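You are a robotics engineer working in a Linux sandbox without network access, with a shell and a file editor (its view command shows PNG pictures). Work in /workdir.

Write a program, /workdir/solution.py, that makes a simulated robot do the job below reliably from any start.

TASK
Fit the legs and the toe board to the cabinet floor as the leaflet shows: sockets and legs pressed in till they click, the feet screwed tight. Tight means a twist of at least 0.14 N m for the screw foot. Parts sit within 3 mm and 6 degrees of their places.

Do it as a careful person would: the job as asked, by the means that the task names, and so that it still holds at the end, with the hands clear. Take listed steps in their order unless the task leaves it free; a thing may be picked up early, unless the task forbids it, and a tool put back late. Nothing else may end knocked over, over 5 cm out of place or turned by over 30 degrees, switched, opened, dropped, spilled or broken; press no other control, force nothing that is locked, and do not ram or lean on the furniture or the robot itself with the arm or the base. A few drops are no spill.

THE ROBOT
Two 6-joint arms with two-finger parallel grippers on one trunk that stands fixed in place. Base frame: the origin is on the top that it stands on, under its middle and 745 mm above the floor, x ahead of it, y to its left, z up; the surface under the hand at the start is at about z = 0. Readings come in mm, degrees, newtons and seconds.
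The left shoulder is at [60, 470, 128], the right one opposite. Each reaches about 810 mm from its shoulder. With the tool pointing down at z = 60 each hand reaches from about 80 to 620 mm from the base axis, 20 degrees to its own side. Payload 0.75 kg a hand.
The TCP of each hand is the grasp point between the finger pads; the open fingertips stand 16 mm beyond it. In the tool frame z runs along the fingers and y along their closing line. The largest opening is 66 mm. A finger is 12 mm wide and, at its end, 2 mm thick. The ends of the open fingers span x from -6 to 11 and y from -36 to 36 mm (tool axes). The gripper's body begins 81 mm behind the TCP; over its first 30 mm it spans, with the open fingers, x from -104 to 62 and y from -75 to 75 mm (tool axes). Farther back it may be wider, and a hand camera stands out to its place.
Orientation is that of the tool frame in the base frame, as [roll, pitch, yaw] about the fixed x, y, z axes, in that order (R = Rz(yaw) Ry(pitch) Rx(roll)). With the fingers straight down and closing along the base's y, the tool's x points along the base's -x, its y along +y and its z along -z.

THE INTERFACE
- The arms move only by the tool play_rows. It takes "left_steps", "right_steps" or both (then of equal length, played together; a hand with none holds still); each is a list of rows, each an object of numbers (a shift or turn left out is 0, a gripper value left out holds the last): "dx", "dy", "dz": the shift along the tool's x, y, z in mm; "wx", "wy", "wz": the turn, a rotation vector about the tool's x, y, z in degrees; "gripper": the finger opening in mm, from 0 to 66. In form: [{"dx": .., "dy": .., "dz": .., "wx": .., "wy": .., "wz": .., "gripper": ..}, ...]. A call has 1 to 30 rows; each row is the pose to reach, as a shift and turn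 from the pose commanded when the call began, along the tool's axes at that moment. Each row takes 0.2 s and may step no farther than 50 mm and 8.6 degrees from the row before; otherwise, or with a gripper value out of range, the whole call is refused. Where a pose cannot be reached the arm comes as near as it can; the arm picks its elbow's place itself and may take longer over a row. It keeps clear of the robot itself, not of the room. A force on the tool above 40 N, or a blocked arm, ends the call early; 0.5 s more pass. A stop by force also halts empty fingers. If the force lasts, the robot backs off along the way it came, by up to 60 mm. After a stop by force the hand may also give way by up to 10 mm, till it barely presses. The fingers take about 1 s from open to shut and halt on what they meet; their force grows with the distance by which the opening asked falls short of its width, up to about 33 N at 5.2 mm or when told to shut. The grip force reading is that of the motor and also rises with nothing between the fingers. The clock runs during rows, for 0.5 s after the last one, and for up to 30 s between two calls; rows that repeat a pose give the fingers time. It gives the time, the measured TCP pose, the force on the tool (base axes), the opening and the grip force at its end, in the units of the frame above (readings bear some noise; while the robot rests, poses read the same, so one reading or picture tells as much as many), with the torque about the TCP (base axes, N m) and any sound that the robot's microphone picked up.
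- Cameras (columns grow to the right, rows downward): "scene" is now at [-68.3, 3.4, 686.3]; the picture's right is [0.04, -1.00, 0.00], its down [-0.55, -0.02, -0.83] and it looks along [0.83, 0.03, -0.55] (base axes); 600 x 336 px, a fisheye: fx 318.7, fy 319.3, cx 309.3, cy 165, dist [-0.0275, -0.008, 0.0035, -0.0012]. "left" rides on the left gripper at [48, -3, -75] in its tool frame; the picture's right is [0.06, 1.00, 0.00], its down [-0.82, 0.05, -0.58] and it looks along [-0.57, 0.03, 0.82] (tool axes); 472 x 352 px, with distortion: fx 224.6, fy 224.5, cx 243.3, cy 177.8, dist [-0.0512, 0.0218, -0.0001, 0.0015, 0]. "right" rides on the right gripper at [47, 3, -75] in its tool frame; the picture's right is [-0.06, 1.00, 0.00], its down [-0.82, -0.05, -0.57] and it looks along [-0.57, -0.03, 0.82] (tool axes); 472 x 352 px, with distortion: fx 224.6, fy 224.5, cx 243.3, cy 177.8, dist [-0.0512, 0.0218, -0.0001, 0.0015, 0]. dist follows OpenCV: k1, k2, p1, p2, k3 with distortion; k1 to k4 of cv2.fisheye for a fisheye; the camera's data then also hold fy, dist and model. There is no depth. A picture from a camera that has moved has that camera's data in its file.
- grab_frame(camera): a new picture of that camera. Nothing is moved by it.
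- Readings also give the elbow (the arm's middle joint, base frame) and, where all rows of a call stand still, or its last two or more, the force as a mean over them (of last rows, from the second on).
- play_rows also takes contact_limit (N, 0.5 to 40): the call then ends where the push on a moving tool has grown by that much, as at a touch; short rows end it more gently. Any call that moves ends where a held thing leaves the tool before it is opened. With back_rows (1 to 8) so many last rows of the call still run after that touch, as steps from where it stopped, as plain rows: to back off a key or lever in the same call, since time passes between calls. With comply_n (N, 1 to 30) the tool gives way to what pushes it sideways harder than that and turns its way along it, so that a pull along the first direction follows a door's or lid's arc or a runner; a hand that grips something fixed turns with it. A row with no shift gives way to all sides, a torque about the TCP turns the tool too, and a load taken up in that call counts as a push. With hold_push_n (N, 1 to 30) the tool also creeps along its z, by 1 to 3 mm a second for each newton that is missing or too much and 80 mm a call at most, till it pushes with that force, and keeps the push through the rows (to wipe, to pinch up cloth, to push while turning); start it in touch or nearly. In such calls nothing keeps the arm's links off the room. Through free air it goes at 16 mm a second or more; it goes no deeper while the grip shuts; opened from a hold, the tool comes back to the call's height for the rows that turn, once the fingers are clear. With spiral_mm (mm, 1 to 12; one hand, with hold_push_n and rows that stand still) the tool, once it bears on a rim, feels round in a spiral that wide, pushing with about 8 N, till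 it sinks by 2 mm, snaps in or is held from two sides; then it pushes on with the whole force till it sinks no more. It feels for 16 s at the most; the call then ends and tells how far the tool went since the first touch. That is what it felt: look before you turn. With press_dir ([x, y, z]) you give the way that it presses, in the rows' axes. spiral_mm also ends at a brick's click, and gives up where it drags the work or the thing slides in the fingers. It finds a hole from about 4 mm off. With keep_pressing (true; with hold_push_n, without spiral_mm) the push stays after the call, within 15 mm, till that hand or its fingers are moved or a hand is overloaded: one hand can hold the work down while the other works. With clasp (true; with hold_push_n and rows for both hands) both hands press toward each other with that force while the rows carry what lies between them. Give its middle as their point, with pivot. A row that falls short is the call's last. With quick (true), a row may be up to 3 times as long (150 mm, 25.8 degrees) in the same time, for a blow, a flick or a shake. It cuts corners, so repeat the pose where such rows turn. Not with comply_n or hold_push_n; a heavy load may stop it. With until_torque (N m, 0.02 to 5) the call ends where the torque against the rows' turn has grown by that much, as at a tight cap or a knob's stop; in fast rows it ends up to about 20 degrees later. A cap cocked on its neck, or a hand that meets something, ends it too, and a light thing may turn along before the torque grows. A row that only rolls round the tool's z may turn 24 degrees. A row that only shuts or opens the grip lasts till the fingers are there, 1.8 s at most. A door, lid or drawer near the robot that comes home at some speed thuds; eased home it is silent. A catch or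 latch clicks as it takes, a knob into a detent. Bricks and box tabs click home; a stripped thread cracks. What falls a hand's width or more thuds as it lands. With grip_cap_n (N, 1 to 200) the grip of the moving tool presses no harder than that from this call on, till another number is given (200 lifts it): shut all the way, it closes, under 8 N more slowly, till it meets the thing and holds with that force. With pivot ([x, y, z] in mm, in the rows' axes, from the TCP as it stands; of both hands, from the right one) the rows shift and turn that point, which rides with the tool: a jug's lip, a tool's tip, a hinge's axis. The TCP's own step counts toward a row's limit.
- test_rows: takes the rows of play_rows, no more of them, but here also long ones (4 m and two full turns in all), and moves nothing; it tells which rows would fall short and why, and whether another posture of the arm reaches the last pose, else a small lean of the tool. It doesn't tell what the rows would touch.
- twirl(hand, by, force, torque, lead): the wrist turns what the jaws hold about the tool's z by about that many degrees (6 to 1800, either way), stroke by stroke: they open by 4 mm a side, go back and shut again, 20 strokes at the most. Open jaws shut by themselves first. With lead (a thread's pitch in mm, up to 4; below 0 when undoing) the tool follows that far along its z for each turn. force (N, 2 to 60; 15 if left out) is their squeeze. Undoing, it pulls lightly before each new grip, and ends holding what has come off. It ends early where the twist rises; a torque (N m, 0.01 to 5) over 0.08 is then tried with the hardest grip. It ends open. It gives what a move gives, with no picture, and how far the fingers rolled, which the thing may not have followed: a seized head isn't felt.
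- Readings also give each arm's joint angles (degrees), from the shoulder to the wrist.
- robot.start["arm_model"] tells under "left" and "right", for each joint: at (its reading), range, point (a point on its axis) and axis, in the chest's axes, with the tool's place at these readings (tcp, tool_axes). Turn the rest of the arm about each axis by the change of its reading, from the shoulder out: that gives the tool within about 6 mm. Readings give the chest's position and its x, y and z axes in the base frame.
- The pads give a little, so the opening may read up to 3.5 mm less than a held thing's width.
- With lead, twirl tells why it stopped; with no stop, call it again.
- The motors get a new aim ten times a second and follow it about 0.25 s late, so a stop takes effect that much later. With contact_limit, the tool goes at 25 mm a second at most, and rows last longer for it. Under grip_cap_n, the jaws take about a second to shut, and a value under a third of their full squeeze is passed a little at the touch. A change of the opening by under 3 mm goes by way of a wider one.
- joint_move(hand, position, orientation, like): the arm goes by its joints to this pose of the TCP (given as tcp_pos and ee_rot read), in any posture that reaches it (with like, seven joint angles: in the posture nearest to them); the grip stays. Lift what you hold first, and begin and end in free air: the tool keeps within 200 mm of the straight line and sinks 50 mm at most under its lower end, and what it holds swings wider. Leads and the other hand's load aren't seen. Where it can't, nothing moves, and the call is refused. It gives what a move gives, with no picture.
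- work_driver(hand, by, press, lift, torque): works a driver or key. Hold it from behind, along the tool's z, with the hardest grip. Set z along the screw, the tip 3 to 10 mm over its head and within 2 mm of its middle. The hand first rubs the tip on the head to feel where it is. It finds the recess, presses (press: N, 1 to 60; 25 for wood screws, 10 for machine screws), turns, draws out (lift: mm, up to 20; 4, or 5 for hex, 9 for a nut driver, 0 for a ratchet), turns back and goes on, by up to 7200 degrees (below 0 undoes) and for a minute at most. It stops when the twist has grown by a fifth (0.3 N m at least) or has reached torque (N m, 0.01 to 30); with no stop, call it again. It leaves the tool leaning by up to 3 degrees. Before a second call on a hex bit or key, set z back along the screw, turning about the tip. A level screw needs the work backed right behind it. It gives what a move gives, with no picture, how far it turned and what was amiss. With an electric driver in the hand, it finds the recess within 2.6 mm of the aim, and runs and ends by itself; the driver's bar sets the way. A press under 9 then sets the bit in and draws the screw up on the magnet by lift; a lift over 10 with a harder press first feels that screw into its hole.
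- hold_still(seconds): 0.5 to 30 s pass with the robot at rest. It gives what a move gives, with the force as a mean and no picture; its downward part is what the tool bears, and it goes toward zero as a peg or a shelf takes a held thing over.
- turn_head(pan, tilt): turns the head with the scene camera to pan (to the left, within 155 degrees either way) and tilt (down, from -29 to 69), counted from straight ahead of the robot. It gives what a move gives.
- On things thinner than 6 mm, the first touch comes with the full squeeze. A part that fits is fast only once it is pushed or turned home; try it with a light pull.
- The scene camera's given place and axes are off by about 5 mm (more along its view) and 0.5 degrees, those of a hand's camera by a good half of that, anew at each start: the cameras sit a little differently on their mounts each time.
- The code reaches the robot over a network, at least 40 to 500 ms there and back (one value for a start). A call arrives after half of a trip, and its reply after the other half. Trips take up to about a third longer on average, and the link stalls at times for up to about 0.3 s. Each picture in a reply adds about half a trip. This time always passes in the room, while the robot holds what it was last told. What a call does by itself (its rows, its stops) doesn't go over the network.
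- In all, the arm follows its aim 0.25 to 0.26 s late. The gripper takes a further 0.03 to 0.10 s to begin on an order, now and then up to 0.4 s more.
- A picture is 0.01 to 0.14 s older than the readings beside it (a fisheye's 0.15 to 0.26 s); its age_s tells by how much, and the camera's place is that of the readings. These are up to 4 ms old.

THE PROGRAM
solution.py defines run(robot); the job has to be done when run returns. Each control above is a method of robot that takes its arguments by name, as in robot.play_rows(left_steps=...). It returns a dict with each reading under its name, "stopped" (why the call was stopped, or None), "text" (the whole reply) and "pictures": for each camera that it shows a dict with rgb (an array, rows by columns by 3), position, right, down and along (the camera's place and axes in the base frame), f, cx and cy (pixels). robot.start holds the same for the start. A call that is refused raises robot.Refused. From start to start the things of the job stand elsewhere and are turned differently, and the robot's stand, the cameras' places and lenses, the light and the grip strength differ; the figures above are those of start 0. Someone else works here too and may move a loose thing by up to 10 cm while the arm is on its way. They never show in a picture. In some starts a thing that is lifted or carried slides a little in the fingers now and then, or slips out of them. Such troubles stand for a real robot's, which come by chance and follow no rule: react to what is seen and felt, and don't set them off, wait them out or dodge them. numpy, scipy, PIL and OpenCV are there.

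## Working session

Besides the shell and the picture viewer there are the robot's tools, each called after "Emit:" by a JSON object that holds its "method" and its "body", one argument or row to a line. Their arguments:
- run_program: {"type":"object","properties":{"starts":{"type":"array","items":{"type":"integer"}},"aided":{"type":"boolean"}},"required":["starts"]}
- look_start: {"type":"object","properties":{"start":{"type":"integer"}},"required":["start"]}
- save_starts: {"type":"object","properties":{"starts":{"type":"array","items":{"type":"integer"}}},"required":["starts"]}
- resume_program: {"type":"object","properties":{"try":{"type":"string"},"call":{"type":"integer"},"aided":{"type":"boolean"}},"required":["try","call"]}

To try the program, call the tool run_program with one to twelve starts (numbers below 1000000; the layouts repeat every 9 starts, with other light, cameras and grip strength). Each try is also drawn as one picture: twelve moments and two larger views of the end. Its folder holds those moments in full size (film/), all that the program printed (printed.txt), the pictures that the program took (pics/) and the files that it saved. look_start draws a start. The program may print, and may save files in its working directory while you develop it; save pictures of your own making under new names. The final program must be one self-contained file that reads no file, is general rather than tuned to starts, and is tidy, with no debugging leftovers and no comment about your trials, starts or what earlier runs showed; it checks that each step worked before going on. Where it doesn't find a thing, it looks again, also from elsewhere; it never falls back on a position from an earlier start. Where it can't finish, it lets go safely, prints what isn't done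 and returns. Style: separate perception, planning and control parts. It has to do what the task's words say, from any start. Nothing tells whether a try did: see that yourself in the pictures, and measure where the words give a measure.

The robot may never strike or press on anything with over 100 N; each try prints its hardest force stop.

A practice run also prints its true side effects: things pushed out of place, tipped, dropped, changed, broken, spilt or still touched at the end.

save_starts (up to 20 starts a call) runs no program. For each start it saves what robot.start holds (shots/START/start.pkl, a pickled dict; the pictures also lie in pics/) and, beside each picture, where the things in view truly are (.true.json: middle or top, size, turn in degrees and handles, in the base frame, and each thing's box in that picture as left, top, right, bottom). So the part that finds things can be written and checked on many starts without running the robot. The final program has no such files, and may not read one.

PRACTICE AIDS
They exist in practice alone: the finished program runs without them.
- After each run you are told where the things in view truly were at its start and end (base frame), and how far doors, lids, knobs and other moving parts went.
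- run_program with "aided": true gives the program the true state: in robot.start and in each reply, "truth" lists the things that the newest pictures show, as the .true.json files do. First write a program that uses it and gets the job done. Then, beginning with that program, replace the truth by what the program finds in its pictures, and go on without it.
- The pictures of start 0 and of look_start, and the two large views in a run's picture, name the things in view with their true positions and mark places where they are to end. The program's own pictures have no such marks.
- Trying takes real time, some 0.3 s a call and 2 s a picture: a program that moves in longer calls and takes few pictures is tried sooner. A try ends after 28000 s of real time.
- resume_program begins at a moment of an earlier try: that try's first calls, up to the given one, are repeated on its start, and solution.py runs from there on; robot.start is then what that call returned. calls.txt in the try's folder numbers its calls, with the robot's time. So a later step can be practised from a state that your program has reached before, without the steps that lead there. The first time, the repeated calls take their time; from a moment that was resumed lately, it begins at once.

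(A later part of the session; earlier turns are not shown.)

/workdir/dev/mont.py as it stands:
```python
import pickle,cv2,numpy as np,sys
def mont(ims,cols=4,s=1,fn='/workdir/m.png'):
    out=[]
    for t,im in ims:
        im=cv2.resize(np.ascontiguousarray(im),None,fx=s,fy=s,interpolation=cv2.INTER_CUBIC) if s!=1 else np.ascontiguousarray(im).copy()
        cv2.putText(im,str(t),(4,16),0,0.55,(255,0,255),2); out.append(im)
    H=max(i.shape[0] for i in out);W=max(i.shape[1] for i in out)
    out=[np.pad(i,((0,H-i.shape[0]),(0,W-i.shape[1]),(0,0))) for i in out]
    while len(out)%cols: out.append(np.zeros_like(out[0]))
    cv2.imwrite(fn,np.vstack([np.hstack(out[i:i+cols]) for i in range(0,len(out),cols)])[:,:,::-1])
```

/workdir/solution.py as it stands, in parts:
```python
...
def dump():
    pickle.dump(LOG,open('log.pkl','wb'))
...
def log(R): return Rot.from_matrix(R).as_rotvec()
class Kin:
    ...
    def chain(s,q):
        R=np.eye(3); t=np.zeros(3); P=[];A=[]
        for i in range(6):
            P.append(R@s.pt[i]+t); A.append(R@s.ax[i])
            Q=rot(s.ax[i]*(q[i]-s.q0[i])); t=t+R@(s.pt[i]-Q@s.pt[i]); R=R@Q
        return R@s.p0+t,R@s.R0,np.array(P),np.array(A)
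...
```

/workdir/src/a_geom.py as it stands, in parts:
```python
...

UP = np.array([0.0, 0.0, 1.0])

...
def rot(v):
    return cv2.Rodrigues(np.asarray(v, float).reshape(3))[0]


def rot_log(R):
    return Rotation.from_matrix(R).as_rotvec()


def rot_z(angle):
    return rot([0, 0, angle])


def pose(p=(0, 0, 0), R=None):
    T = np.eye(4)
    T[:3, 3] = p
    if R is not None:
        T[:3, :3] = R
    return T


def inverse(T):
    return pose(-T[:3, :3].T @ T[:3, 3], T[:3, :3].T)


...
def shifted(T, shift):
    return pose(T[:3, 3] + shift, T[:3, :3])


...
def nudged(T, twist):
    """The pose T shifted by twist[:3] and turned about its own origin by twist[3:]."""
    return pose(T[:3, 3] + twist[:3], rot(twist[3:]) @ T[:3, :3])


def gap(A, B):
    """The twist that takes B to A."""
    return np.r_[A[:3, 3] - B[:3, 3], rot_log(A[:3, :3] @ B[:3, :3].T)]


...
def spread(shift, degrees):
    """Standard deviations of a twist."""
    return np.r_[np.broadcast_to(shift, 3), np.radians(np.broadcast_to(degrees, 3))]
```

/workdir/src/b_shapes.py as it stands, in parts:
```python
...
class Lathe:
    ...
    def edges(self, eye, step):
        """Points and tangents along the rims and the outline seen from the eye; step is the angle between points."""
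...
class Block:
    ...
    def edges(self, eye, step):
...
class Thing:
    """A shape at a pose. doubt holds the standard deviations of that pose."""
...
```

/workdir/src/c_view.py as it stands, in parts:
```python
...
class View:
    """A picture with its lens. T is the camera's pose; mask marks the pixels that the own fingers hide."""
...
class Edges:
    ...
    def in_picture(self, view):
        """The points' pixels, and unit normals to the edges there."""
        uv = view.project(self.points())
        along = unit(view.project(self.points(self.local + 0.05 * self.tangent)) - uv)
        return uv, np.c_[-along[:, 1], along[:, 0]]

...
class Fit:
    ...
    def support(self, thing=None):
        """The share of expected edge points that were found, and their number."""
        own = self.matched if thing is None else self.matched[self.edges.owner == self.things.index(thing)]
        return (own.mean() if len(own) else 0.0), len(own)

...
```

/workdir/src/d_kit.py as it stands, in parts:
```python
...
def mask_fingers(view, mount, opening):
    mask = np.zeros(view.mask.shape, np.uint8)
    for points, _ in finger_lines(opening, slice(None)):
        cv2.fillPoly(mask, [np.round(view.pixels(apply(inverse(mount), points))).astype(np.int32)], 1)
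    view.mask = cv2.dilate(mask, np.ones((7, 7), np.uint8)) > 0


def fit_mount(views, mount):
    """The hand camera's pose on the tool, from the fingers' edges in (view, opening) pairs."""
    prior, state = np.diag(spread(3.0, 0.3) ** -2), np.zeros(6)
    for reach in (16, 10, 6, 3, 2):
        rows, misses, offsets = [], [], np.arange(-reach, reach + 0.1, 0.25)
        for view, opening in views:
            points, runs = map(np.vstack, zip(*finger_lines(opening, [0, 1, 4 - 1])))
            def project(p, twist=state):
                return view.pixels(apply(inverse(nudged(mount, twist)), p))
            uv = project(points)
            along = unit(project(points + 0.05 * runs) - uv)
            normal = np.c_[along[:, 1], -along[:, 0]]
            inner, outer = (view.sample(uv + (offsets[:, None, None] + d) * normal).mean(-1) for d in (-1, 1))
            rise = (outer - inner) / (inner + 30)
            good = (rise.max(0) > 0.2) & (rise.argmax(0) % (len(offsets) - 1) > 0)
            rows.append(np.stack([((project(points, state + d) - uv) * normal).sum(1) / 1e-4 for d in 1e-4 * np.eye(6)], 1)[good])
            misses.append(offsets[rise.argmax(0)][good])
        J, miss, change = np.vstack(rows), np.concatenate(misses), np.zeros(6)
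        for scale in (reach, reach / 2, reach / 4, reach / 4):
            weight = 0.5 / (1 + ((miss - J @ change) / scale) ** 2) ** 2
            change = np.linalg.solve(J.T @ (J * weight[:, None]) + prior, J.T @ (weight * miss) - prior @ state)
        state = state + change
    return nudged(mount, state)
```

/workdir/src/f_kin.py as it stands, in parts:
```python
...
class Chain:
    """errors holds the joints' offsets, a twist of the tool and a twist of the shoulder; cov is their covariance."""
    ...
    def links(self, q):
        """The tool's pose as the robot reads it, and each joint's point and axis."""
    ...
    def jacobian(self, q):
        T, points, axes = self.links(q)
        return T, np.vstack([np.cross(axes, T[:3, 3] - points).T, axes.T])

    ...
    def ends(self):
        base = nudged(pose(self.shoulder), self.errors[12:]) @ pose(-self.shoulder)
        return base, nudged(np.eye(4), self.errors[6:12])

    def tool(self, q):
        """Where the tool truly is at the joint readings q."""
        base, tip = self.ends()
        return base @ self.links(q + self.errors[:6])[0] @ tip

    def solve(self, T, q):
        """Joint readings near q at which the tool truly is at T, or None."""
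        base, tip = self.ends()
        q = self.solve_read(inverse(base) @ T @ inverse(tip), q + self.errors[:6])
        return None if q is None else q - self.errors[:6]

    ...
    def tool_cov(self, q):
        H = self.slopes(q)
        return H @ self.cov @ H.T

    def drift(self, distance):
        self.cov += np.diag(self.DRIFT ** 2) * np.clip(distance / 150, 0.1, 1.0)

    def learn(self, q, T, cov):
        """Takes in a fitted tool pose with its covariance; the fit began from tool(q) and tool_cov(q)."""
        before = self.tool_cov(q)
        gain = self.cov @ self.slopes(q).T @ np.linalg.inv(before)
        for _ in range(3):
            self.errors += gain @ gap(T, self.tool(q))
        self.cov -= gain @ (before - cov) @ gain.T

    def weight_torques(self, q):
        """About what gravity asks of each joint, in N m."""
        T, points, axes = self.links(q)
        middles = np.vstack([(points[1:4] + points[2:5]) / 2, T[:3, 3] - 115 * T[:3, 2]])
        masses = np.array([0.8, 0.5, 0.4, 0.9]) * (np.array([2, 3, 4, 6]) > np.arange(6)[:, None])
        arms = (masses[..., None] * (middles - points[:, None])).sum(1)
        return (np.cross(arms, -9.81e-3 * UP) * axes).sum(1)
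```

```bash
cd /workdir && cat > src/h_arm.py <<'E'


# ======================================================================================
# Control: one arm
# ======================================================================================

OPEN = 66.0


class Arm:
    """Moves an arm to true poses. aim holds the commanded joint angles, which lead the read ones (q) by sag and friction."""

    SAG = np.radians([0.2, 0.144, 0.158, 0.7, 0.37, 0.7])  # per N m
    PLAY = np.radians([0.085, 0.115, 0.1, 0.16, 0.235, 0.15])
    PLAY_UNDER_LOAD = np.radians([0, 0.075, 0.075, 0, 0, 0])  # per N m

    def __init__(self, robot, hand):
        self.robot, self.hand = robot, hand
        self.chain = Chain(robot.start, hand)
        self.take(robot.start)
        self.aim = self.q.copy()
        self.bias = np.zeros((2, 6))
        self.heading = np.zeros(6, int)
        self.read_mount = inverse(self.read_pose) @ View(robot.start["pictures"][hand]).T
        self.mount = self.read_mount.copy()
        self.seen_at = None
        self.in_step = False

    @property
    def T(self):
        return self.chain.tool(self.q)

    def take(self, reply):
        hand = self.hand
        self.reply = reply
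        self.opening, self.squeeze = reply[hand + "_grip_width"], reply[hand + "_gripper_force"]
        self.force = np.array(reply[hand + "_wrist_force"])
        self.read_pose = pose(reply[hand + "_tcp_pos"], Rotation.from_euler("xyz", reply[hand + "_ee_rot"], degrees=True).as_matrix())
        self.q = self.sharpened(np.radians(reply[hand + "_joint angles"])[JOINTS], self.read_pose)

    def sharpened(self, q, T):
        """The rounded joint readings q, brought into line with the read pose T."""
        now, J = self.chain.jacobian(q)
        J = J * LEVER[:, None]
        return q + np.linalg.solve(J.T @ J + 900 * np.eye(6), J.T @ (gap(T, now) * LEVER))

    def lag(self, q, heading):
        """Reading minus command for joints that come to rest at q; heading is 1 for those that rose, else 0."""
        load = self.chain.weight_torques(q)
        play = self.PLAY + self.PLAY_UNDER_LOAD * np.abs(load)
        return self.SAG * load + (1 - 2 * heading) * play + self.bias[heading, np.arange(6)]

    def send(self, aims, grip=None, **options):
        """Plays commanded joint angles as rows."""
        for first in range(0, len(aims), 30):
            origin, rows = inverse(self.chain.links(self.aim)[0]), []
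            for aim in aims[first:first + 30]:
                step = origin @ self.chain.links(aim)[0]
                values = np.r_[step[:3, 3], np.degrees(rot_log(step[:3, :3]))].round(4).tolist()
                rows.append(dict(zip(("dx", "dy", "dz", "wx", "wy", "wz"), values)))
                if grip is not None:
                    rows[-1]["gripper"] = float(grip)
            self.take(self.robot.play_rows(**{self.hand + "_steps": rows}, **options))
            self.aim = aims[first + len(rows) - 1].copy()
            if self.reply["stopped"]:
                self.aim, self.in_step = self.q.copy(), False
                return False
        return True

    def follow(self, path, grip=None, rest=1, free=True):
        """Takes the joints through the readings in path; in free air it also learns how they lag."""
        aims, expected, moved = [self.aim], self.q, np.zeros(6, bool)
        for q in path:
            moving = np.abs(q - expected) > 3e-4
            self.heading = np.where(moving, q > expected, self.heading).astype(int)
            aims.append(np.where(moving, q - self.lag(q, self.heading), aims[-1]))
            expected, moved = np.where(moving, q, expected), moved | moving
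        done = self.send(self.paced(aims) + aims[-1:] * rest, grip)
        if done and free:
            self.bias[self.heading, np.arange(6)] += 0.8 * moved * np.clip(self.q - path[-1], -0.01, 0.01)
        return done

    def paced(self, aims):
        """The commands after the first, with more between them where a row would be too long."""
        rows = []
        for a, b in zip(aims, aims[1:]):
            step = gap(self.chain.links(b)[0], self.chain.links(a)[0])
            count = 1 + int(max(np.linalg.norm(step[:3]) / 45, np.linalg.norm(step[3:]) / math.radians(7.8)))
            rows += [a + (b - a) * (i + 1) / count for i in range(count)]
        return rows

    def straight(self, goal, stride=25.0):
        """Joint readings along a straight line from the tool to the goal."""
        T, path = self.T, [self.q]
        twist = gap(goal, T)
        count = 1 + int(max(np.linalg.norm(twist[:3]), 230 * np.linalg.norm(twist[3:])) / stride)
        for i in range(count):
            path.append(self.chain.solve(nudged(T, twist * (i + 1) / count), path[-1]))
            if path[-1] is None:
                raise Trouble(f"the {self.hand} arm cannot reach {goal[:3, 3].round()}")
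        return path[1:]

    def glide(self, goal, stride=25.0, **options):
        return self.follow(self.straight(goal, stride), **options)

    def grip(self, opening, **options):
        return self.send([self.aim] * 2, opening, **options)

    def resync(self):
        """Commands the pose where the arm rests, so that the command is known."""
        T = self.chain.links(self.q)[0]
        self.aim, self.in_step = self.q.copy(), True
        angles = Rotation.from_matrix(T[:3, :3]).as_euler("xyz", degrees=True)
        like = np.insert(np.degrees(self.q), 2, 0.0)
        self.take(self.robot.joint_move(hand=self.hand, position=T[:3, 3].tolist(), orientation=angles.tolist(), like=like.tolist()))

    def picture(self):
        """A picture of the hand camera, placed where the kinematics put it."""
        view = View(self.robot.grab_frame(camera=self.hand)["pictures"][self.hand])
        self.q = self.sharpened(self.q, view.T @ inverse(self.read_mount))
        view.T = self.T @ self.mount
        mask_fingers(view, self.mount, self.opening)
        return view

    def set_mount(self, mount):
        """Takes a better mount of the camera, and keeps the camera where it was known to be."""
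        tip = self.chain.ends()[1] @ self.mount @ inverse(mount)
        self.chain.errors[6:12], self.mount = gap(tip, np.eye(4)), mount

    def look(self, things, free=(), draws=0):
        """Fits a new picture to the things. A good fit also corrects the kinematics."""
        view, T = self.picture(), self.T
        self.chain.drift(1e3 if self.seen_at is None else np.linalg.norm(gap(T, self.seen_at) * LEVER))
        self.seen_at = T
        fit = Fit(view, things, self.chain.tool_cov(self.q), free, pivot=T[:3, 3]).solve(draws)
        if fit.support()[0] > 0.4:
            self.chain.learn(self.q, view.T @ inverse(self.mount), fit.cov[:6, :6])
        return fit
E
sed -i 's/^UP = np.array(\[0.0, 0.0, 1.0\])/UP = np.array([0.0, 0.0, 1.0])\n\n\nclass Trouble(Exception):\n    """A step did not go as planned."""/' src/a_geom.py
cat > dev/harness.py <<'E'


# ---- development harness ----
import pickle as _pk, os as _os, sys as _sys, traceback as _tb, time as _tm
np.set_printoptions(precision=2, suppress=True, linewidth=220)
class Rec:
    def __init__(s, robot):
        s._r = robot; s.start = robot.start; s.Refused = robot.Refused; s.log = []; s.n = 0; s.truth = None
    def __getattr__(s, name):
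        if name.startswith('_'): raise AttributeError(name)
        f = getattr(s._r, name)
        def call(**k):
            s.n += 1
            r = f(**k)
            if 'truth' in r and r['truth']: s.truth = r['truth']
            s.log.append((s.n, name, k, {a: b for a, b in r.items() if a != 'text' or name != 'play_rows' or r['stopped'] or 'ound' in b or len(k) > 1}))
            return r
        return call
    def __getstate__(s): return {}
class _P(_pk.Pickler):
    def persistent_id(s, o):
        if isinstance(o, Rec): return 'robot'
        if isinstance(o, type) and globals().get(o.__name__) is o and o.__name__ not in ('Rotation',): return 'class:' + o.__name__
        for tab in ('SHAPES', 'JIG'):
            for k, v in globals()[tab].items():
                if o is v: return tab + ':' + k
        if o is PANEL: return 'class:PANEL'
class _U(_pk.Unpickler):
    def persistent_load(s, i):
        if i == 'robot': return s.robot
        a, b = i.split(':')
        return globals()[b] if a == 'class' else globals()[a][b]
def checkpoint(robot, obj, tag=''):
    print('CHECKPOINT', robot.n, tag)
    with open(f'state_{robot.n}.pkl', 'wb') as f: _P(f).dump((robot.n, obj))
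def restore(robot, fn):
    with open(fn, 'rb') as f:
        u = _U(f); u.robot = robot; robot.n, obj = u.load()
    return obj
def draw(v, fit, s=2, gam=0.8):
    im = cv2.resize((255 * (np.clip(v.rgb, 0, 255) / 255) ** gam).astype(np.uint8), None, fx=s, fy=s, interpolation=cv2.INTER_CUBIC)
    cs, _ = cv2.findContours(cv2.resize(v.mask.astype(np.uint8), None, fx=s, fy=s), cv2.RETR_LIST, cv2.CHAIN_APPROX_SIMPLE); cv2.drawContours(im, cs, -1, (0, 255, 255), 1)
    for f in (fit if isinstance(fit, list) else [fit]):
        if f is None or f.edges is None or len(f.edges.owner) == 0: continue
        uv, n = f.edges.in_picture(f.view)
        for p, m in zip(uv, f.matched):
            cv2.circle(im, tuple(int(c) for c in np.round(((p + 0.5) * s - 0.5) * 16)), 20, (0, 255, 0) if m > 0.3 else (255, 0, 0), -1, cv2.LINE_AA, 4)
    return np.ascontiguousarray(im[::-1, ::-1]) if not v.fisheye else im
def shot(robot, fit, tag=''):
    cv2.imwrite(f'fit_{robot.n:04d}{tag}.jpg', draw(fit.view, fit)[:, :, ::-1], [1, 92])
def tw(t): return np.r_[t[:3], np.degrees(t[3:])].round(2)
def run(robot):
    rec = Rec(robot)
    try:
        main(rec)
    except Exception:
        print(_tb.format_exc())
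    finally:
        with open('log.pkl', 'wb') as f: _pk.dump(rec.log, f)
E
cat > dev/xlib.py <<'E'


DOWN = np.diag([-1.0, 1, -1])
def leaning(azimuth, tilt): return rot_z(azimuth) @ rot([0, -tilt, 0]) @ DOWN
def lean(arm, p, tilt, daz=0):
    d = np.asarray(p)[:2] - arm.chain.shoulder[:2]
    return pose(p, leaning(math.atan2(d[1], d[0]) + math.radians(daz), math.radians(tilt)))
def known_world():
    P = pose((520, 70, 30))
    T = [Thing('panel', PANEL, P)] + [Thing(k, s, P) for k, s in JIG.items()]
    T += [Thing('socket', SHAPES['socket'], pose((x, y, 26))) for x in (550, 635) for y in (-150, -235)]
    T += [Thing('leg', SHAPES['leg'], pose((x, 280, 12))) for x in (403, 481, 559, 637)]
    T += [Thing('foot', SHAPES['foot'], pose((x, 358, 34))) for x in (403, 481, 559, 637)]
    T += [Thing('clip', SHAPES['clip'], pose((455, y, 38))) for y in (-150, -235)]
    return T + [Thing('board', SHAPES['board'], pose((520, 435, 12)))]
def swing_to(arm, goal, **k):
    q = arm.chain.solve(goal, arm.q); assert q is not None, goal
    d = gap(goal, arm.T); n = 1 + int(max(np.linalg.norm(d[:3]), 260 * np.linalg.norm(d[3:])) / 35)
    return arm.follow([arm.q + (q - arm.q) * (i + 1) / n for i in range(n)], **k)
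def calibrate(robot, arm, W):
    sg = 1 if arm.hand == 'left' else -1
    arm.resync()
    if arm.T[2, 3] < 255: arm.glide(shifted(arm.T, [0, 0, 260 - arm.T[2, 3]]))
    swing_to(arm, lean(arm, [400, sg * 300, 260], 0))
    P = [([420, -200, 190], 0, 0), ([440, -120, 140], 10, 35), ([520, -120, 140], 35, -30), ([520, -35, 130], 45, 10)] if sg < 0 else \
        [([420, 260, 190], 0, -20), ([440, 175, 160], 0, 50), ([540, 175, 160], 30, -30), ([470, 20, 140], 45, 10)]
    views = []
    for i, (p, t, a) in enumerate(P):
        g = lean(arm, p, t, a); swing_to(arm, g, rest=2); e = gap(arm.T, g)
        f = arm.look(W, draws=3000 if i < 3 else 0); views.append((f.view, arm.opening))
        print(arm.hand, 'servo', tw(e), 'fit', tw(f.state), np.round(f.support(), 2))
        if i in (0, 3):
            arm.set_mount(fit_mount(views, arm.read_mount)); print('  mount', tw(gap(arm.mount, arm.read_mount)))
    shot(robot, f)
E
cat > dev/x1.py <<'E'


def main(robot):
    W = known_world()
    robot.turn_head(pan=6, tilt=48)
    A = {h: Arm(robot, h) for h in ('right', 'left')}
    for h in A:
        calibrate(robot, A[h], W)
        if h == 'right': swing_to(A[h], lean(A[h], [400, -280, 220], 0))
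    swing_to(A['left'], lean(A['left'], [400, 300, 220], 10))
    checkpoint(robot, (A, W))
    a = A['right']
    for p, t in (([550, -150, 70], 25), ([475, -35, 70], 30), ([605, -35, 70], 48), ([635, -235, 70], 35), ([605, -35, 120], 45), ([455, -150, 80], 0)):
        g = lean(a, p, t)
        swing_to(a, shifted(g, [0, 0, 50]))
        print('hover', p, tw(gap(a.T, shifted(g, [0, 0, 50]))))
        for dz, st in ((20, 12), (8, 6), (4, 4), (4, 4), (0, 4), (0, 4), (0, 4)):
            gg = shifted(g, [0, 0, dz]); q0 = a.q.copy(); a.glide(gg, st)
            print('   ', dz, tw(gap(a.T, gg)), np.degrees(a.q - q0), np.degrees(a.q - a.chain.solve(gg, a.q)))
        f = a.look(W); print('   look', tw(f.state), np.round(f.support(), 2), tw(gap(a.T, g)))
        a.glide(shifted(g, [0, 0, 50]))
    print(np.degrees(a.bias))
    # stiffness
    a.grip(0)
    for p, t in (([480, -60, 55], 25), ([590, -60, 55], 48)):
        g = lean(a, p, t); swing_to(a, shifted(g, [0, 0, 50])); a.glide(g, 10); a.look(W); a.glide(shifted(g, [0, 0, -7]), 3)
        base = a.aim.copy(); q0 = a.q.copy()
        J = a.chain.jacobian(a.q)[1]; d = -a.SAG * (J[2] / 1000)
        print('press', p, 'per N', np.degrees(d), J[:3] @ d)
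        for F in (0, 4, 8, 12, 18, 24, 30):
            a.send([a.aim + (base + d * F - a.aim) * (i + 1) / 3 for i in range(3)] + [base + d * F] * 2)
            print('   ', F, a.T[:3, 3], a.force, a.reply['right_moment'], np.degrees(a.aim - a.q), a.reply['stopped'])
            if a.reply['stopped']: break
            if F in (4, 24):
                v = a.picture(); f = Fit(v, W, np.diag(spread(2, 1) ** 2), pivot=a.T[:3, 3]).solve(); print('      true', tw(f.state), np.round(f.support(), 2))
        a.glide(shifted(g, [0, 0, 50]))
E
cat > mk.sh <<'E'
#!/bin/sh
# usage: mk.sh extra files...
cd /workdir && cat src/*.py dev/harness.py "$@" > solution.py && python3 -c "import ast;ast.parse(open('/workdir/solution.py').read())"
E
chmod +x mk.sh; ./mk.sh dev/xlib.py dev/x1.py
cat > dev/lib.py <<'E'
import sys,pickle,time,glob
sys.path.insert(0,'/workdir/dev')
for f in sorted(glob.glob('/workdir/src/*.py'))+['/workdir/dev/harness.py','/workdir/dev/xlib.py']:
    exec(compile(open(f).read(),f,'exec'))
from mont import mont
def toolT(r,h): return pose(r[h+'_tcp_pos'],Rotation.from_euler('xyz',r[h+'_ee_rot'],degrees=True).as_matrix())
E
cat > dev/t8.py <<'E'
from lib import *
for s in (0,5,7):
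    L=pickle.load(open(f'/workdir/runs/006_start{s}/log.pkl','rb'))
    for h in('right','left'):
        V=[(View(x[2]['pictures'][h]),x[1]) for t,x in L if x[0]==h and t=='pic']
        m=inverse(toolT(V[0][1],h))@V[0][0].T
        t0=time.time()
        print(s,h,[tw(gap(fit_mount([(v,66) for v,_ in V[a:b]],m),m))[:3] for a,b in((0,1),(1,2),(0,4),(4,12))],time.time()-t0)
E
cd dev; python3 t8.py
```

```text
0 right [array([ 0.42, -2.85,  4.19]), array([ 0.46, -2.81,  4.15]), array([ 0.41, -2.74,  4.29]), array([ 0.32, -2.54,  4.43])] 0.07605767250061035
0 left [array([ 0.96, -0.57,  1.66]), array([ 0.94, -0.67,  1.44]), array([ 0.9 , -0.76,  1.53]), array([ 0.77, -0.73,  1.73])] 0.07746124267578125
5 right [array([ 0.27, -1.54,  1.78]), array([ 0.3 , -1.53,  1.68]), array([ 0.22, -1.51,  1.8 ]), array([ 0.18, -1.4 ,  1.89])] 0.07224440574645996
5 left [array([-3.41, -1.09,  3.89]), array([-3.36, -1.04,  3.48]), array([-3.35, -1.14,  3.83]), array([-3.39, -1.16,  3.85])] 0.07551860809326172
7 right [array([-0.52, -0.25,  0.83]), array([-0.47, -0.28,  0.87]), array([-0.54, -0.28,  0.88]), array([-0.66, -0.25,  0.99])] 0.07411599159240723
7 left [array([-0.73,  2.88, -6.88]), array([-1.77,  4.07, -3.69]), array([-0.61,  2.89, -7.41]), array([-0.64,  2.87, -7.29])] 0.07050442695617676
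```

```bash
cd /workdir && python3 - <<'E'
s=open('src/d_kit.py').read()
s=s.replace("rise = (outer - inner) / (inner + 30)","rise = (outer - inner) * (inner < 130)").replace("rise.max(0) > 0.2","rise.max(0) > 14").replace("[0, 1, 4 - 1]","[0, 1, 3]")
open('src/d_kit.py','w').write(s)
E
cd dev; python3 t8.py; cd ..; ./mk.sh dev/xlib.py dev/x1.py
```

```text
0 right [array([ 0.46, -2.78,  4.  ]), array([ 0.5 , -2.77,  3.97]), array([ 0.45, -2.55,  4.07]), array([ 0.45, -2.43,  4.13])] 0.07893133163452148
0 left [array([ 0.97, -0.62,  1.31]), array([ 1.06, -0.64,  1.04]), array([ 0.93, -0.7 ,  1.2 ]), array([ 0.87, -0.75,  1.31])] 0.0759897232055664
5 right [array([ 0.33, -1.5 ,  1.55]), array([ 0.36, -1.49,  1.44]), array([ 0.38, -1.41,  1.61]), array([ 0.41, -1.47,  1.66])] 0.0771026611328125
5 left [array([-3.37, -1.13,  3.63]), array([-3.4 , -1.07,  3.37]), array([-3.41, -1.23,  3.6 ]), array([-3.44, -1.23,  3.62])] 0.07637476921081543
7 right [array([-0.43, -0.22,  0.57]), array([-0.43, -0.25,  0.63]), array([-0.41, -0.23,  0.64]), array([-0.43, -0.33,  0.69])] 0.07728195190429688
7 left [array([-0.75,  2.75, -7.09]), array([-1.88,  4.17, -3.45]), array([-0.51,  2.89, -7.69]), array([-0.46,  2.92, -7.62])] 0.07265043258666992
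```

Emit:
{"method": "run_program", "body": {
  "starts": [0],
  "aided": true
}}

```text
start 0: the program ran to its end; ended at 150 s after 114 calls; force stops 0; side effects: none; picture: runs/007_start0/film.png
truly, at the start (base frame, mm): toe clip middle [439.0, -150.0, 31.0], turned 90.0 degrees; toe clip middle [439.0, -235.0, 31.0], turned 90.0 degrees; short toe board middle [520.0, 435.0, 52.0], turned 180.0 degrees; leg socket middle [635.0, -150.0, 33.0], turned 90.0 degrees; cabinet leg middle [637.0, 280.0, 46.0], turned 90.0 degrees; screw foot middle [637.0, 358.0, 32.0], turned 90.0 degrees; leg socket middle [550.0, -150.0, 33.0], turned 90.0 degrees; cabinet leg middle [559.0, 280.0, 46.0], turned 90.0 degrees; screw foot middle [559.0, 358.0, 32.0], turned 90.0 degrees; leg socket middle [635.0, -235.0, 33.0], turned 90.0 degrees; cabinet leg middle [481.0, 280.0, 46.0], turned 90.0 degrees; screw foot middle [481.0, 358.0, 32.0], turned 90.0 degrees; leg socket middle [550.0, -235.0, 33.0], turned 90.0 degrees; cabinet leg middle [403.0, 280.0, 46.0], turned 90.0 degrees; screw foot middle [403.0, 358.0, 32.0], turned 90.0 degrees; legs leaflet middle [174.0, 25.0, 133.0], turned 90.0 degrees
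truly, at the end (base frame, mm): toe clip middle [439.0, -150.0, 31.0], turned 90.0 degrees; toe clip middle [439.0, -235.0, 31.0], turned 90.0 degrees; short toe board middle [520.0, 435.0, 52.0], turned 180.0 degrees; leg socket middle [635.0, -150.0, 33.0], turned 90.0 degrees; cabinet leg middle [637.0, 280.0, 46.0], turned 90.0 degrees; screw foot middle [637.0, 358.0, 32.0], turned 90.0 degrees; leg socket middle [550.0, -150.0, 33.0], turned 90.0 degrees; cabinet leg middle [559.0, 280.0, 46.0], turned 90.0 degrees; screw foot middle [559.0, 358.0, 32.0], turned 90.0 degrees; leg socket middle [635.0, -235.0, 33.0], turned 90.0 degrees; cabinet leg middle [481.0, 280.0, 46.0], turned 90.0 degrees; screw foot middle [481.0, 358.0, 32.0], turned 90.0 degrees; leg socket middle [550.0, -235.0, 33.0], turned 90.0 degrees; cabinet leg middle [403.0, 280.0, 46.0], turned 90.0 degrees; screw foot middle [403.0, 358.0, 32.0], turned 90.0 degrees; legs jig board middle [520.0, 70.0, 21.0], turned 90.0 degrees
   0 [-0.89 -0.44 -1.12 -0.26  0.31 -0.09] [ 0.11  0.32  0.19  0.01 -1.01  0.17] [ 0.03  0.15 -0.04 -0.01  0.3   0.12]
    0 [-0.81 -0.75 -3.43 -0.12  0.3  -0.08] [-0.07  0.01  0.43  0.11 -0.55 -0.11] [-0.05  0.16  0.39  0.1  -0.24  0.01]
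    0 [-0.41 -0.04 -0.22  0.    0.15  0.01] [ 0.04 -0.14 -0.38 -0.    0.33 -0.05] [-0.01  0.02  0.    0.1   0.09 -0.04]
   look [-0.68  0.63 -0.48  0.1  -0.12  0.04] [  0.75 774.  ] [-1.05  0.3  -0.18  0.05 -0.1  -0.01]
[[ 0.03 -0.34  0.16 -0.22 -0.16  0.03]
 [-0.13 -0.05  0.29  0.12 -0.1   0.18]]
press [480, -60, 55] per N [-0.    0.08  0.06 -0.    0.03  0.  ] [-0.36 -0.35 -1.27]
    0 [480.25 -60.87  48.81] [-5.5 -4.5  4.3] [0.04, -0.18, 0.09] [ 0.18 -0.02 -0.54  0.13 -0.05 -0.05] None
    4 [480.25 -60.77  48.72] [-3.5 -3.6  8.3] [0.01, 0.06, 0.02] [ 0.16  0.29 -0.3   0.2   0.08 -0.22] None
      true [ 0.   -0.04 -0.19 -0.28  0.08  0.13] [  0.95 171.  ]
    8 [480.25 -60.66  48.73] [-3.8 -4.3 11.9] [0.08, 0.01, 0.02] [ 0.11  0.62 -0.05  0.35  0.2  -0.38] None
    12 [480.24 -60.66  48.63] [-5.2 -4.4 13.3] [0.12, -0.05, 0.04] [ 0.1   0.94  0.19  0.4   0.32 -0.08] None
    18 [480.34 -60.66  48.62] [-4.5 -4.5 17.9] [0.09, -0.12, 0.0] [ 0.13  1.44  0.55  0.28  0.5  -0.07] None
    24 [480.34 -60.66  48.62] [-5.8 -4.5 19.9] [0.09, -0.22, 0.03] [ 0.15  1.94  0.9   0.17  0.69 -0.07] None
      true [-0.   -0.1  -0.09 -0.31  0.12  0.16] [  0.97 172.  ]
    30 [480.33 -60.75  48.53] [-0.4 -0.6 26.1] [-0.12, 0.07, 0.01] [ 0.15  2.5   1.1   0.14  1.06 -0.06] None
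press [590, -60, 55] per N [-0.    0.1   0.07 -0.    0.05  0.  ] [-0.46 -0.33 -1.75]
    0 [590.52 -60.41  47.77] [-0.8 -1.3  3. ] [-0.18, 0.2, 0.04] [ 0.22 -0.26 -0.32 -0.02 -0.49  0.12] None
    4 [591.19 -59.97  47.69] [-3.5 -3.   5.5] [0.16, -0.16, -0.02] [ 0.18  0.05 -0.16  0.39  0.31 -0.4 ] None
      true [ 0.21 -0.01  0.14 -0.35 -0.09 -0.02] [  0.72 138.  ]
    8 [590.34 -58.59  47.76] [-3.9 -3.2  8.7] [0.13, -0.28, 0.04] [ 0.14  0.41  0.18 -0.73  0.47  0.89] None
    12 [590.36 -58.62  47.76] [ 3.9  1.5 12.9] [-0.05, 0.15, 0.01] [ 0.12  0.79  0.45 -0.41  0.69  0.64] None
    18 [590.26 -58.72  47.66] [-4.  -3.5 16.3] [0.18, -0.37, 0.0] [ 0.14  1.37  0.88 -0.62  0.89  0.63] None
    24 [590.1  -58.81  47.59] [-2.7 -2.  20.2] [0.29, -0.31, -0.02] [ 0.02  1.96  1.3   0.65  1.09 -0.61] None
      true [ 0.59  0.35  0.04 -0.38  0.05  0.09] [  0.74 134.  ]
    30 [589.99 -58.9   47.59] [-4.  -3.1 23.9] [0.27, -0.34, -0.03] [ 0.02  2.54  1.74  0.68  1.27 -0.72] None
```

```bash
cd /workdir; cat runs/007_start0/printed.txt | head -90
```

```text
right servo [ 1.3  -0.9   2.6   0.32 -0.26  0.35] fit [ 2.   -1.06 -4.25 -1.31 -1.38  0.4 ] [  0.8 716. ]
  mount [ 2.42 -4.15 -0.84  0.11  0.02 -0.02]
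right servo [-0.72  1.26  0.32  0.3   0.14 -0.28] fit [ 0.33  2.49 -0.04 -0.16  0.01 -0.  ] [   0.82 1041.  ]
right servo [-0.13  0.71  0.66  0.19  0.14  0.2 ] fit [ 2.19  0.14  0.47 -0.15 -0.08 -0.13] [  0.79 444.  ]
right servo [ 0.07 -0.79 -1.82 -0.17  0.3   0.05] fit [-0.    0.7  -0.08  0.06  0.07  0.04] [  0.81 307.  ]
  mount [ 0.6  -2.46  3.95  0.09 -0.02  0.18]
left servo [ 1.5   2.1  -0.1   0.2  -0.09  0.46] fit [-3.28 -1.08 -0.23 -3.06  2.08  0.61] [  0.81 830.  ]
  mount [ 1.06 -0.75  1.53  0.08  0.04 -0.05]
left servo [-0.99 -1.02  1.86  0.15  0.06 -0.17] fit [ 1.4  -0.73 -0.91 -0.22  0.28 -0.03] [  0.84 726.  ]
left servo [-0.09  0.96  0.82  0.46 -0.17 -0.04] fit [ 0.73 -0.95  0.15  0.01 -0.08 -0.05] [  0.88 412.  ]
left servo [-0.38  0.95  1.49 -0.32  0.07 -0.17] fit [ 0.08 -0.18  0.33  0.05 -0.13 -0.03] [  0.84 488.  ]
  mount [ 0.97 -0.74  1.6   0.07  0.1  -0.04]
CHECKPOINT 25 
hover [550, -150, 70] [ 0.37  1.3   2.35 -0.08 -0.16 -0.04]
    20 [ 1.86  0.8   2.57  0.22 -0.57 -0.16] [-0.13  1.29  3.76  0.03 -5.55 -0.  ] [ 0.03 -0.07 -0.21 -0.25 -0.31  0.29]
    8 [ 0.37 -0.51 -0.36  0.28 -0.28 -0.01] [-0.13  0.59  1.88  0.41 -2.26 -0.45] [-0.1  -0.18  0.5   0.16 -0.71 -0.16]
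    4 [-2.35 -1.45 -2.94 -0.78  0.57 -0.13] [ 0.26  0.55 -0.03 -0.74  0.76  0.66] [ 0.16  0.12  0.11 -0.59  0.67  0.51]
    4 [-1.29 -1.14  1.15 -0.33  0.16  0.05] [-0.13 -0.37 -0.    0.37 -0.22 -0.46] [ 0.03 -0.25  0.11 -0.22  0.45  0.05]
    0 [ 1.02  0.67  2.86  0.37 -0.58  0.09] [-0.04  0.2   0.41  0.28 -1.6  -0.19] [-0.01 -0.31  0.17  0.06 -0.55 -0.13]
    0 [-0.13 -1.29 -3.98 -0.34  0.39  0.12] [-0.09  0.68 -0.18 -0.03  0.7  -0.13] [-0.11  0.37 -0.01  0.03  0.15 -0.26]
    0 [-0.24 -0.79 -3.38 -0.22  0.36  0.16] [ 0.01 -0.05  0.    0.13 -0.04 -0.08] [-0.09  0.32 -0.01  0.16  0.11 -0.34]
   look [ 0.36 -0.24  0.02 -0.12  0.01  0.04] [  0.65 458.  ] [ 0.42 -0.95 -2.99 -0.3   0.31  0.15]
hover [475, -35, 70] [-1.05  1.38  1.92  0.03  0.31  0.08]
    20 [ 2.03 -0.99  2.21  0.61  0.03 -0.24] [-0.44  1.28  3.86  0.41 -5.75 -0.34] [-0.35 -0.2   0.06  0.64 -0.27 -0.34]
    8 [ 2.23 -1.33  0.78  0.13 -0.44 -0.18] [ 0.18  0.83  1.23 -0.93 -2.05  0.44] [-0.18 -0.13  0.21 -0.3  -0.49  0.11]
    4 [-0.77  0.12 -2.18 -0.25  0.31  0.17] [ 0.2   0.64 -0.01  0.47  0.16 -0.34] [ 0.02  0.25 -0.13  0.17  0.28 -0.22]
    4 [-0.02  0.46  1.85  0.18 -0.25  0.22] [-0.01 -0.45  0.23 -0.07 -0.48 -0.06] [ 0.01 -0.21  0.1   0.1  -0.2  -0.28]
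    0 [ 0.38  0.07 -0.54 -0.08  0.03 -0.26] [ 0.03  0.62  0.07 -0.36 -0.3   0.72] [ 0.04  0.14 -0.16 -0.27  0.1   0.44]
    0 [ 0.58 -0.41 -0.13 -0.08 -0.1  -0.21] [-0.03 -0.11  0.15 -0.07 -0.13 -0.06] [ 0.01  0.02 -0.01 -0.34 -0.03  0.38]
    0 [ 0.38 -0.41  1.27 -0.13 -0.29  0.09] [ 0.01 -0.17  0.04 -0.01  0.04 -0.33] [ 0.02 -0.14  0.03 -0.34  0.01  0.05]
   look [-0.35  0.12  0.2   0.09 -0.02 -0.07] [  0.85 275.  ] [ 0.46 -0.29  1.47 -0.03 -0.34 -0.08]
hover [605, -35, 70] [-1.01 -1.09 -0.16  0.05  0.44 -0.  ]
    20 [-1.44  0.41  0.85  0.1   0.2   0.  ] [ 0.18  1.56  2.85 -0.28 -4.62  0.24] [ 0.08 -0.23  0.22  0.16  0.11  0.06]
    8 [-0.37  1.06 -1.14 -0.21 -0.14  0.26] [ 0.02  1.17  0.58 -0.25 -1.83 -0.28] [ 0.1   0.18 -0.12 -0.11 -0.04 -0.19]
    4 [-0.36  0.91 -1.55 -0.04 -0.15  0.21] [-0.03  0.24  0.48  0.18 -0.83 -0.06] [ 0.07  0.14  0.09  0.06 -0.32 -0.24]
    4 [ 0.32  0.38  0.54 -0.05 -0.02  0.18] [-0.09 -0.05 -0.37  0.19  0.54 -0.16] [-0.02  0.09 -0.29  0.25  0.21 -0.39]
    0 [-0.43 -1.06  0.06  0.01  0.13 -0.16] [-0.01 -0.02  0.88 -0.33 -0.79  0.61] [-0.04 -0.21  0.34 -0.09 -0.03  0.23]
    0 [-0.59 -1.18 -0.83 -0.16  0.25 -0.23] [ 0.03  0.09 -0.1  -0.24  0.21  0.24] [-0.   -0.12  0.24 -0.32  0.18  0.47]
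    0 [-0.92 -0.19 -1.36 -0.05  0.22  0.05] [ 0.01  0.09 -0.02  0.57 -0.17 -0.64] [ 0.01 -0.03  0.22  0.24  0.01 -0.17]
   look [ 0.11 -0.33 -0.04 -0.03  0.08  0.02] [  0.86 197.  ] [-0.41 -0.31 -1.31 -0.04  0.27  0.01]
hover [635, -235, 70] [ 1.08 -1.96  1.27  0.16 -0.29 -0.39]
    20 [ 1.49  1.03  2.01  0.15 -0.17  0.24] [ 0.15  1.96  2.3   0.49 -4.15 -0.77] [-0.03  0.14 -0.57  0.34  0.21 -0.44]
    8 [-0.14  0.74 -0.49 -0.2   0.12  0.23] [ 0.11  0.79  1.34 -0.37 -1.73  0.26] [ 0.08  0.15 -0.24 -0.04  0.28 -0.17]
    4 [-0.48  0.62 -0.49 -0.05 -0.03  0.21] [-0.02  0.12  0.68  0.12 -0.99 -0.06] [ 0.05 -0.01  0.12  0.08 -0.12 -0.22]
    4 [-1.14 -0.03 -1.19 -0.18  0.33 -0.09] [ 0.02  0.04 -0.08 -0.3   0.43  0.52] [ 0.08  0.03  0.04 -0.22  0.3   0.3 ]
    0 [ 0.3   0.35  0.3  -0.04 -0.04  0.12] [-0.07  0.31  0.11  0.28 -0.81 -0.46] [ 0.01  0.05 -0.15  0.05  0.07 -0.16]
    0 [-0.79  0.04 -1.61  0.12  0.24 -0.  ] [-0.04 -0.    0.32  0.27 -0.11 -0.  ] [-0.03  0.05  0.17  0.31 -0.04 -0.16]
    0 [ 0.63 -0.5   1.71 -0.11  0.14 -0.09] [-0.02 -0.02 -0.64 -0.43  0.66  0.27] [-0.04  0.03 -0.48 -0.12  0.62  0.11]
   look [-0.25  0.    0.21  0.08  0.17 -0.01] [  0.65 278.  ] [ 0.61 -0.32  1.99 -0.03  0.27 -0.17]
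hover [605, -35, 120] [-3.09 -0.05  0.14 -0.23 -0.26  0.41]
    20 [-0.17  0.35 -4.38 -0.4   0.08  0.15] [-0.11  1.26  4.08 -0.07 -4.97  0.22] [ 0.07  0.33  0.08 -0.18 -0.1  -0.11]
    8 [-0.35 -0.18 -0.96  0.06  0.07 -0.13] [-0.05 -0.16  2.09  0.12 -2.22  0.32] [ 0.02 -0.08  0.33 -0.07 -0.23  0.22]
    4 [-0.2  -0.16  0.62  0.18  0.03 -0.04] [-0.05  0.04  0.45  0.23 -0.59 -0.23] [-0.03 -0.16  0.22  0.17 -0.15 -0.01]
    4 [ 0.32  0.01 -0.37 -0.17  0.14 -0.07] [ 0.04  0.39 -0.67 -0.3   0.59  0.14] [ 0.01  0.23 -0.46 -0.14  0.44  0.13]
    0 [ 0.99  0.05  2.93  0.07 -0.06 -0.08] [-0.05 -0.01  0.3   0.11 -0.59 -0.07] [-0.04  0.09 -0.69 -0.03  0.51  0.06]
    0 [ 0.33 -0.3  -1.57  0.07 -0.06 -0.05] [ 0.01 -0.08  1.02  0.03 -0.94 -0.04] [-0.04  0.01  0.32  0.   -0.43  0.02]
    0 [ 0.3  -0.53  1.64 -0.04 -0.02 -0.14] [ 0.02 -0.08 -0.51 -0.19  0.7   0.18] [-0.02 -0.07 -0.19 -0.19  0.27  0.2 ]
   look [ 0.31 -0.08  0.08  0.   -0.03 -0.04] [  0.92 177.  ] [ 0.74 -0.39  1.7  -0.02 -0.11 -0.23]
hover [455, -150, 80] [-0.66 -2.02 -0.18 -0.05 -0.01 -0.05]
    20 [ 2.45  0.75  5.03  0.47 -0.63 -0.09] [ 0.02  0.99  3.1   0.02 -4.88  0.06] [-0.1  -0.26 -0.53 -0.02 -0.   -0.01]
    8 [ 0.83  0.06  1.41 -0.03 -0.14 -0.03] [ 0.09  0.77  1.7  -0.09 -1.77  0.05] [-0.01  0.02 -0.31 -0.11  0.2   0.04]
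    4 [ 0.33  0.08  1.22  0.03 -0.21 -0.  ] [ 0.03  0.03  0.76  0.01 -0.89  0.01] [ 0.03 -0.13 -0.02 -0.11 -0.04  0.05]
    4 [-2.15 -2.68 -1.34 -0.58  0.71 -0.03] [-0.1   0.15  0.23  0.1   0.71 -0.1 ] [-0.08  0.03  0.22 -0.01  0.67 -0.05]
    0 [-0.89 -0.44 -1.12 -0.26  0.31 -0.09] [ 0.11  0.32  0.19  0.01 -1.01  0.17] [ 0.03  0.15 -0.04 -0.01  0.3   0.12]
    0 [-0.81 -0.75 -3.43 -0.12  0.3  -0.08] [-0.07  0.01  0.43  0.11 -0.55 -0.11] [-0.05  0.16  0.39  0.1  -0.24  0.01]
    0 [-0.41 -0.04 -0.22  0.    0.15  0.01] [ 0.04 -0.14 -0.38 -0.    0.33 -0.05] [-0.01  0.02  0.    0.1   0.09 -0.04]
   look [-0.68  0.63 -0.48  0.1  -0.12  0.04] [  0.75 774.  ] [-1.05  0.3  -0.18  0.05 -0.1  -0.01]
[[ 0.03 -0.34  0.16 -0.22 -0.16  0.03]
 [-0.13 -0.05  0.29  0.12 -0.1   0.18]]
press [480, -60, 55] per N [-0.    0.08  0.06 -0.    0.03  0.  ] [-0.36 -0.35 -1.27]
    0 [480.25 -60.87  48.81] [-5.5 -4.5  4.3] [0.04, -0.18, 0.09] [ 0.18 -0.02 -0.54  0.13 -0.05 -0.05] None
    4 [480.25 -60.77  48.72] [-3.5 -3.6  8.3] [0.01, 0.06, 0.02] [ 0.16  0.29 -0.3   0.2   0.08 -0.22] None
      true [ 0.   -0.04 -0.19 -0.28  0.08  0.13] [  0.95 171.  ]
    8 [480.25 -60.66  48.73] [-3.8 -4.3 11.9] [0.08, 0.01, 0.02] [ 0.11  0.62 -0.05  0.35  0.2  -0.38] None
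    12 [480.24 -60.66  48.63] [-5.2 -4.4 13.3] [0.12, -0.05, 0.04] [ 0.1   0.94  0.19  0.4   0.32 -0.08] None
    18 [480.34 -60.66  48.62] [-4.5 -4.5 17.9] [0.09, -0.12, 0.0] [ 0.13  1.44  0.55  0.28  0.5  -0.07] None
    24 [480.34 -60.66  48.62] [-5.8 -4.5 19.9] [0.09, -0.22, 0.03] [ 0.15  1.94  0.9   0.17  0.69 -0.07] None
      true [-0.   -0.1  -0.09 -0.31  0.12  0.16] [  0.97 172.  ]
    30 [480.33 -60.75  48.53] [-0.4 -0.6 26.1] [-0.12, 0.07, 0.01] [ 0.15  2.5   1.1   0.14  1.06 -0.06] None
press [590, -60, 55] per N [-0.    0.1   0.07 -0.    0.05  0.  ] [-0.46 -0.33 -1.75]
    0 [590.52 -60.41  47.77] [-0.8 -1.3  3. ] [-0.18, 0.2, 0.04] [ 0.22 -0.26 -0.32 -0.02 -0.49  0.12] None
    4 [591.19 -59.97  47.69] [-3.5 -3.   5.5] [0.16, -0.16, -0.02] [ 0.18  0.05 -0.16  0.39  0.31 -0.4 ] None
      true [ 0.21 -0.01  0.14 -0.35 -0.09 -0.02] [  0.72 138.  ]
    8 [590.34 -58.59  47.76] [-3.9 -3.2  8.7] [0.13, -0.28, 0.04] [ 0.14  0.41  0.18 -0.73  0.47  0.89] None
    12 [590.36 -58.62  47.76] [ 3.9  1.5 12.9] [-0.05, 0.15, 0.01] [ 0.12  0.79  0.45 -0.41  0.69  0.64] None
    18 [590.26 -58.72  47.66] [-4.  -3.5 16.3] [0.18, -0.37, 0.0] [ 0.14  1.37  0.88 -0.62  0.89  0.63] None
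    24 [590.1  -58.81  47.59] [-2.7 -2.  20.2] [0.29, -0.31, -0.02] [ 0.02  1.96  1.3   0.65  1.09 -0.61] None
      true [ 0.59  0.35  0.04 -0.38  0.05  0.09] [  0.74 134.  ]
    30 [589.99 -58.9   47.59] [-4.  -3.1 23.9] [0.27, -0.34, -0.03] [ 0.02  2.54  1.74  0.68  1.27 -0.72] None
```

```bash
cd /workdir && cat > dev/x2.py <<'E'


def main(robot):
    A, W = restore(robot, '/workdir/runs/007_start0/state_25.pkl')
    a = A['right']; out = []
    g = lean(a, [540, -100, 130], 25); swing_to(a, g)
    def step(d, rows=2, tag=''):
        a.send([a.aim + np.radians(d)] * rows); out.append((tag, a.aim.copy(), a.q.copy(), np.radians(a.reply['right_joint angles'])[JOINTS], a.chain.weight_torques(a.q), a.force.copy(), a.reply['time_s']))
    for cyc in range(2):
        for sg in (-1, 1):
            for i in range(24): step(np.ones(6) * 0.1 * sg, tag='s')
    for i in range(6): step(np.zeros(6), 5, 'w')
    for cyc in range(2):
        for sg in (-1, 1):
            for i in range(8): step(np.ones(6) * 0.5 * sg, tag='m')
    for i in range(6): step(np.zeros(6), 5, 'w')
    _pk.dump(out, open('stair.pkl', 'wb'))
E
./mk.sh dev/xlib.py dev/x2.py
```

```text
(no output)
```

Emit:
{"method": "resume_program", "body": {
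  "try": "007_start0",
  "call": 25
}}

```text
start 0: the program ran to its end; ended at 194 s after 141 calls; force stops 0; side effects: none; picture: runs/008_start0/film.png
truly, at the start (base frame, mm): toe clip middle [439.0, -150.0, 31.0], turned 90.0 degrees; toe clip middle [439.0, -235.0, 31.0], turned 90.0 degrees; short toe board middle [520.0, 435.0, 52.0], turned 180.0 degrees; leg socket middle [635.0, -150.0, 33.0], turned 90.0 degrees; cabinet leg middle [637.0, 280.0, 46.0], turned 90.0 degrees; screw foot middle [637.0, 358.0, 32.0], turned 90.0 degrees; leg socket middle [550.0, -150.0, 33.0], turned 90.0 degrees; cabinet leg middle [559.0, 280.0, 46.0], turned 90.0 degrees; screw foot middle [559.0, 358.0, 32.0], turned 90.0 degrees; leg socket middle [635.0, -235.0, 33.0], turned 90.0 degrees; cabinet leg middle [481.0, 280.0, 46.0], turned 90.0 degrees; screw foot middle [481.0, 358.0, 32.0], turned 90.0 degrees; leg socket middle [550.0, -235.0, 33.0], turned 90.0 degrees; cabinet leg middle [403.0, 280.0, 46.0], turned 90.0 degrees; screw foot middle [403.0, 358.0, 32.0], turned 90.0 degrees; legs leaflet middle [174.0, 25.0, 133.0], turned 90.0 degrees
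truly, at the end (base frame, mm): toe clip middle [439.0, -150.0, 31.0], turned 90.0 degrees; toe clip middle [439.0, -235.0, 31.0], turned 90.0 degrees; short toe board middle [520.0, 435.0, 52.0], turned 180.0 degrees; leg socket middle [635.0, -150.0, 33.0], turned 90.0 degrees; cabinet leg middle [637.0, 280.0, 46.0], turned 90.0 degrees; screw foot middle [637.0, 358.0, 32.0], turned 90.0 degrees; leg socket middle [550.0, -150.0, 33.0], turned 90.0 degrees; cabinet leg middle [559.0, 280.0, 46.0], turned 90.0 degrees; screw foot middle [559.0, 358.0, 32.0], turned 90.0 degrees; leg socket middle [635.0, -235.0, 33.0], turned 90.0 degrees; cabinet leg middle [481.0, 280.0, 46.0], turned 90.0 degrees; screw foot middle [481.0, 358.0, 32.0], turned 90.0 degrees; leg socket middle [550.0, -235.0, 33.0], turned 90.0 degrees; cabinet leg middle [403.0, 280.0, 46.0], turned 90.0 degrees; screw foot middle [403.0, 358.0, 32.0], turned 90.0 degrees; cabinet floor panel middle [520.0, 70.0, 21.0], turned 90.0 degrees
```

```bash
cd /workdir; cat > dev/plot.py <<'E'
import numpy as np,cv2
def plot(series,w=900,h=230,title=''):
    im=np.full((h,w,3),255,np.uint8); cols=[(255,0,0),(0,0,255),(0,160,0),(200,120,0),(150,0,150),(0,150,150)]
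    lo=min(np.nanmin(s) for s in series); hi=max(np.nanmax(s) for s in series)+1e-9; n=max(len(s) for s in series)
    for s,c in zip(series,cols):
        P=np.c_[40+np.arange(len(s))*(w-50)/max(n-1,1),h-12-(np.asarray(s)-lo)/(hi-lo)*(h-30)].astype(np.int32)
        cv2.polylines(im,[P],False,c,1,cv2.LINE_AA)
        for p in P: cv2.circle(im,tuple(map(int,p)),2,c,-1)
    cv2.putText(im,f'{hi:.2f}',(0,28),0,0.4,(0,0,0)); cv2.putText(im,f'{lo:.2f}',(0,h-8),0,0.4,(0,0,0)); cv2.putText(im,title,(w//2,14),0,0.45,(0,0,0))
    return im
E
cd dev; cat > t9.py <<'E'
from lib import *
from plot import plot
o=pickle.load(open('/workdir/runs/008_start0/stair.pkl','rb'))
aim=np.degrees([x[1] for x in o]); q=np.degrees([x[2] for x in o]); qr=np.degrees([x[3] for x in o])
ims=[]
for j in range(6):
    ims.append(('',plot([aim[:,j],q[:,j],qr[:,j]],title=f'joint {j}'))); ims.append(('',plot([(q-aim)[:,j],(qr-aim)[:,j]],title='lag')))
mont(ims,2)
E
python3 t9.py
```

```text
(no output)
```

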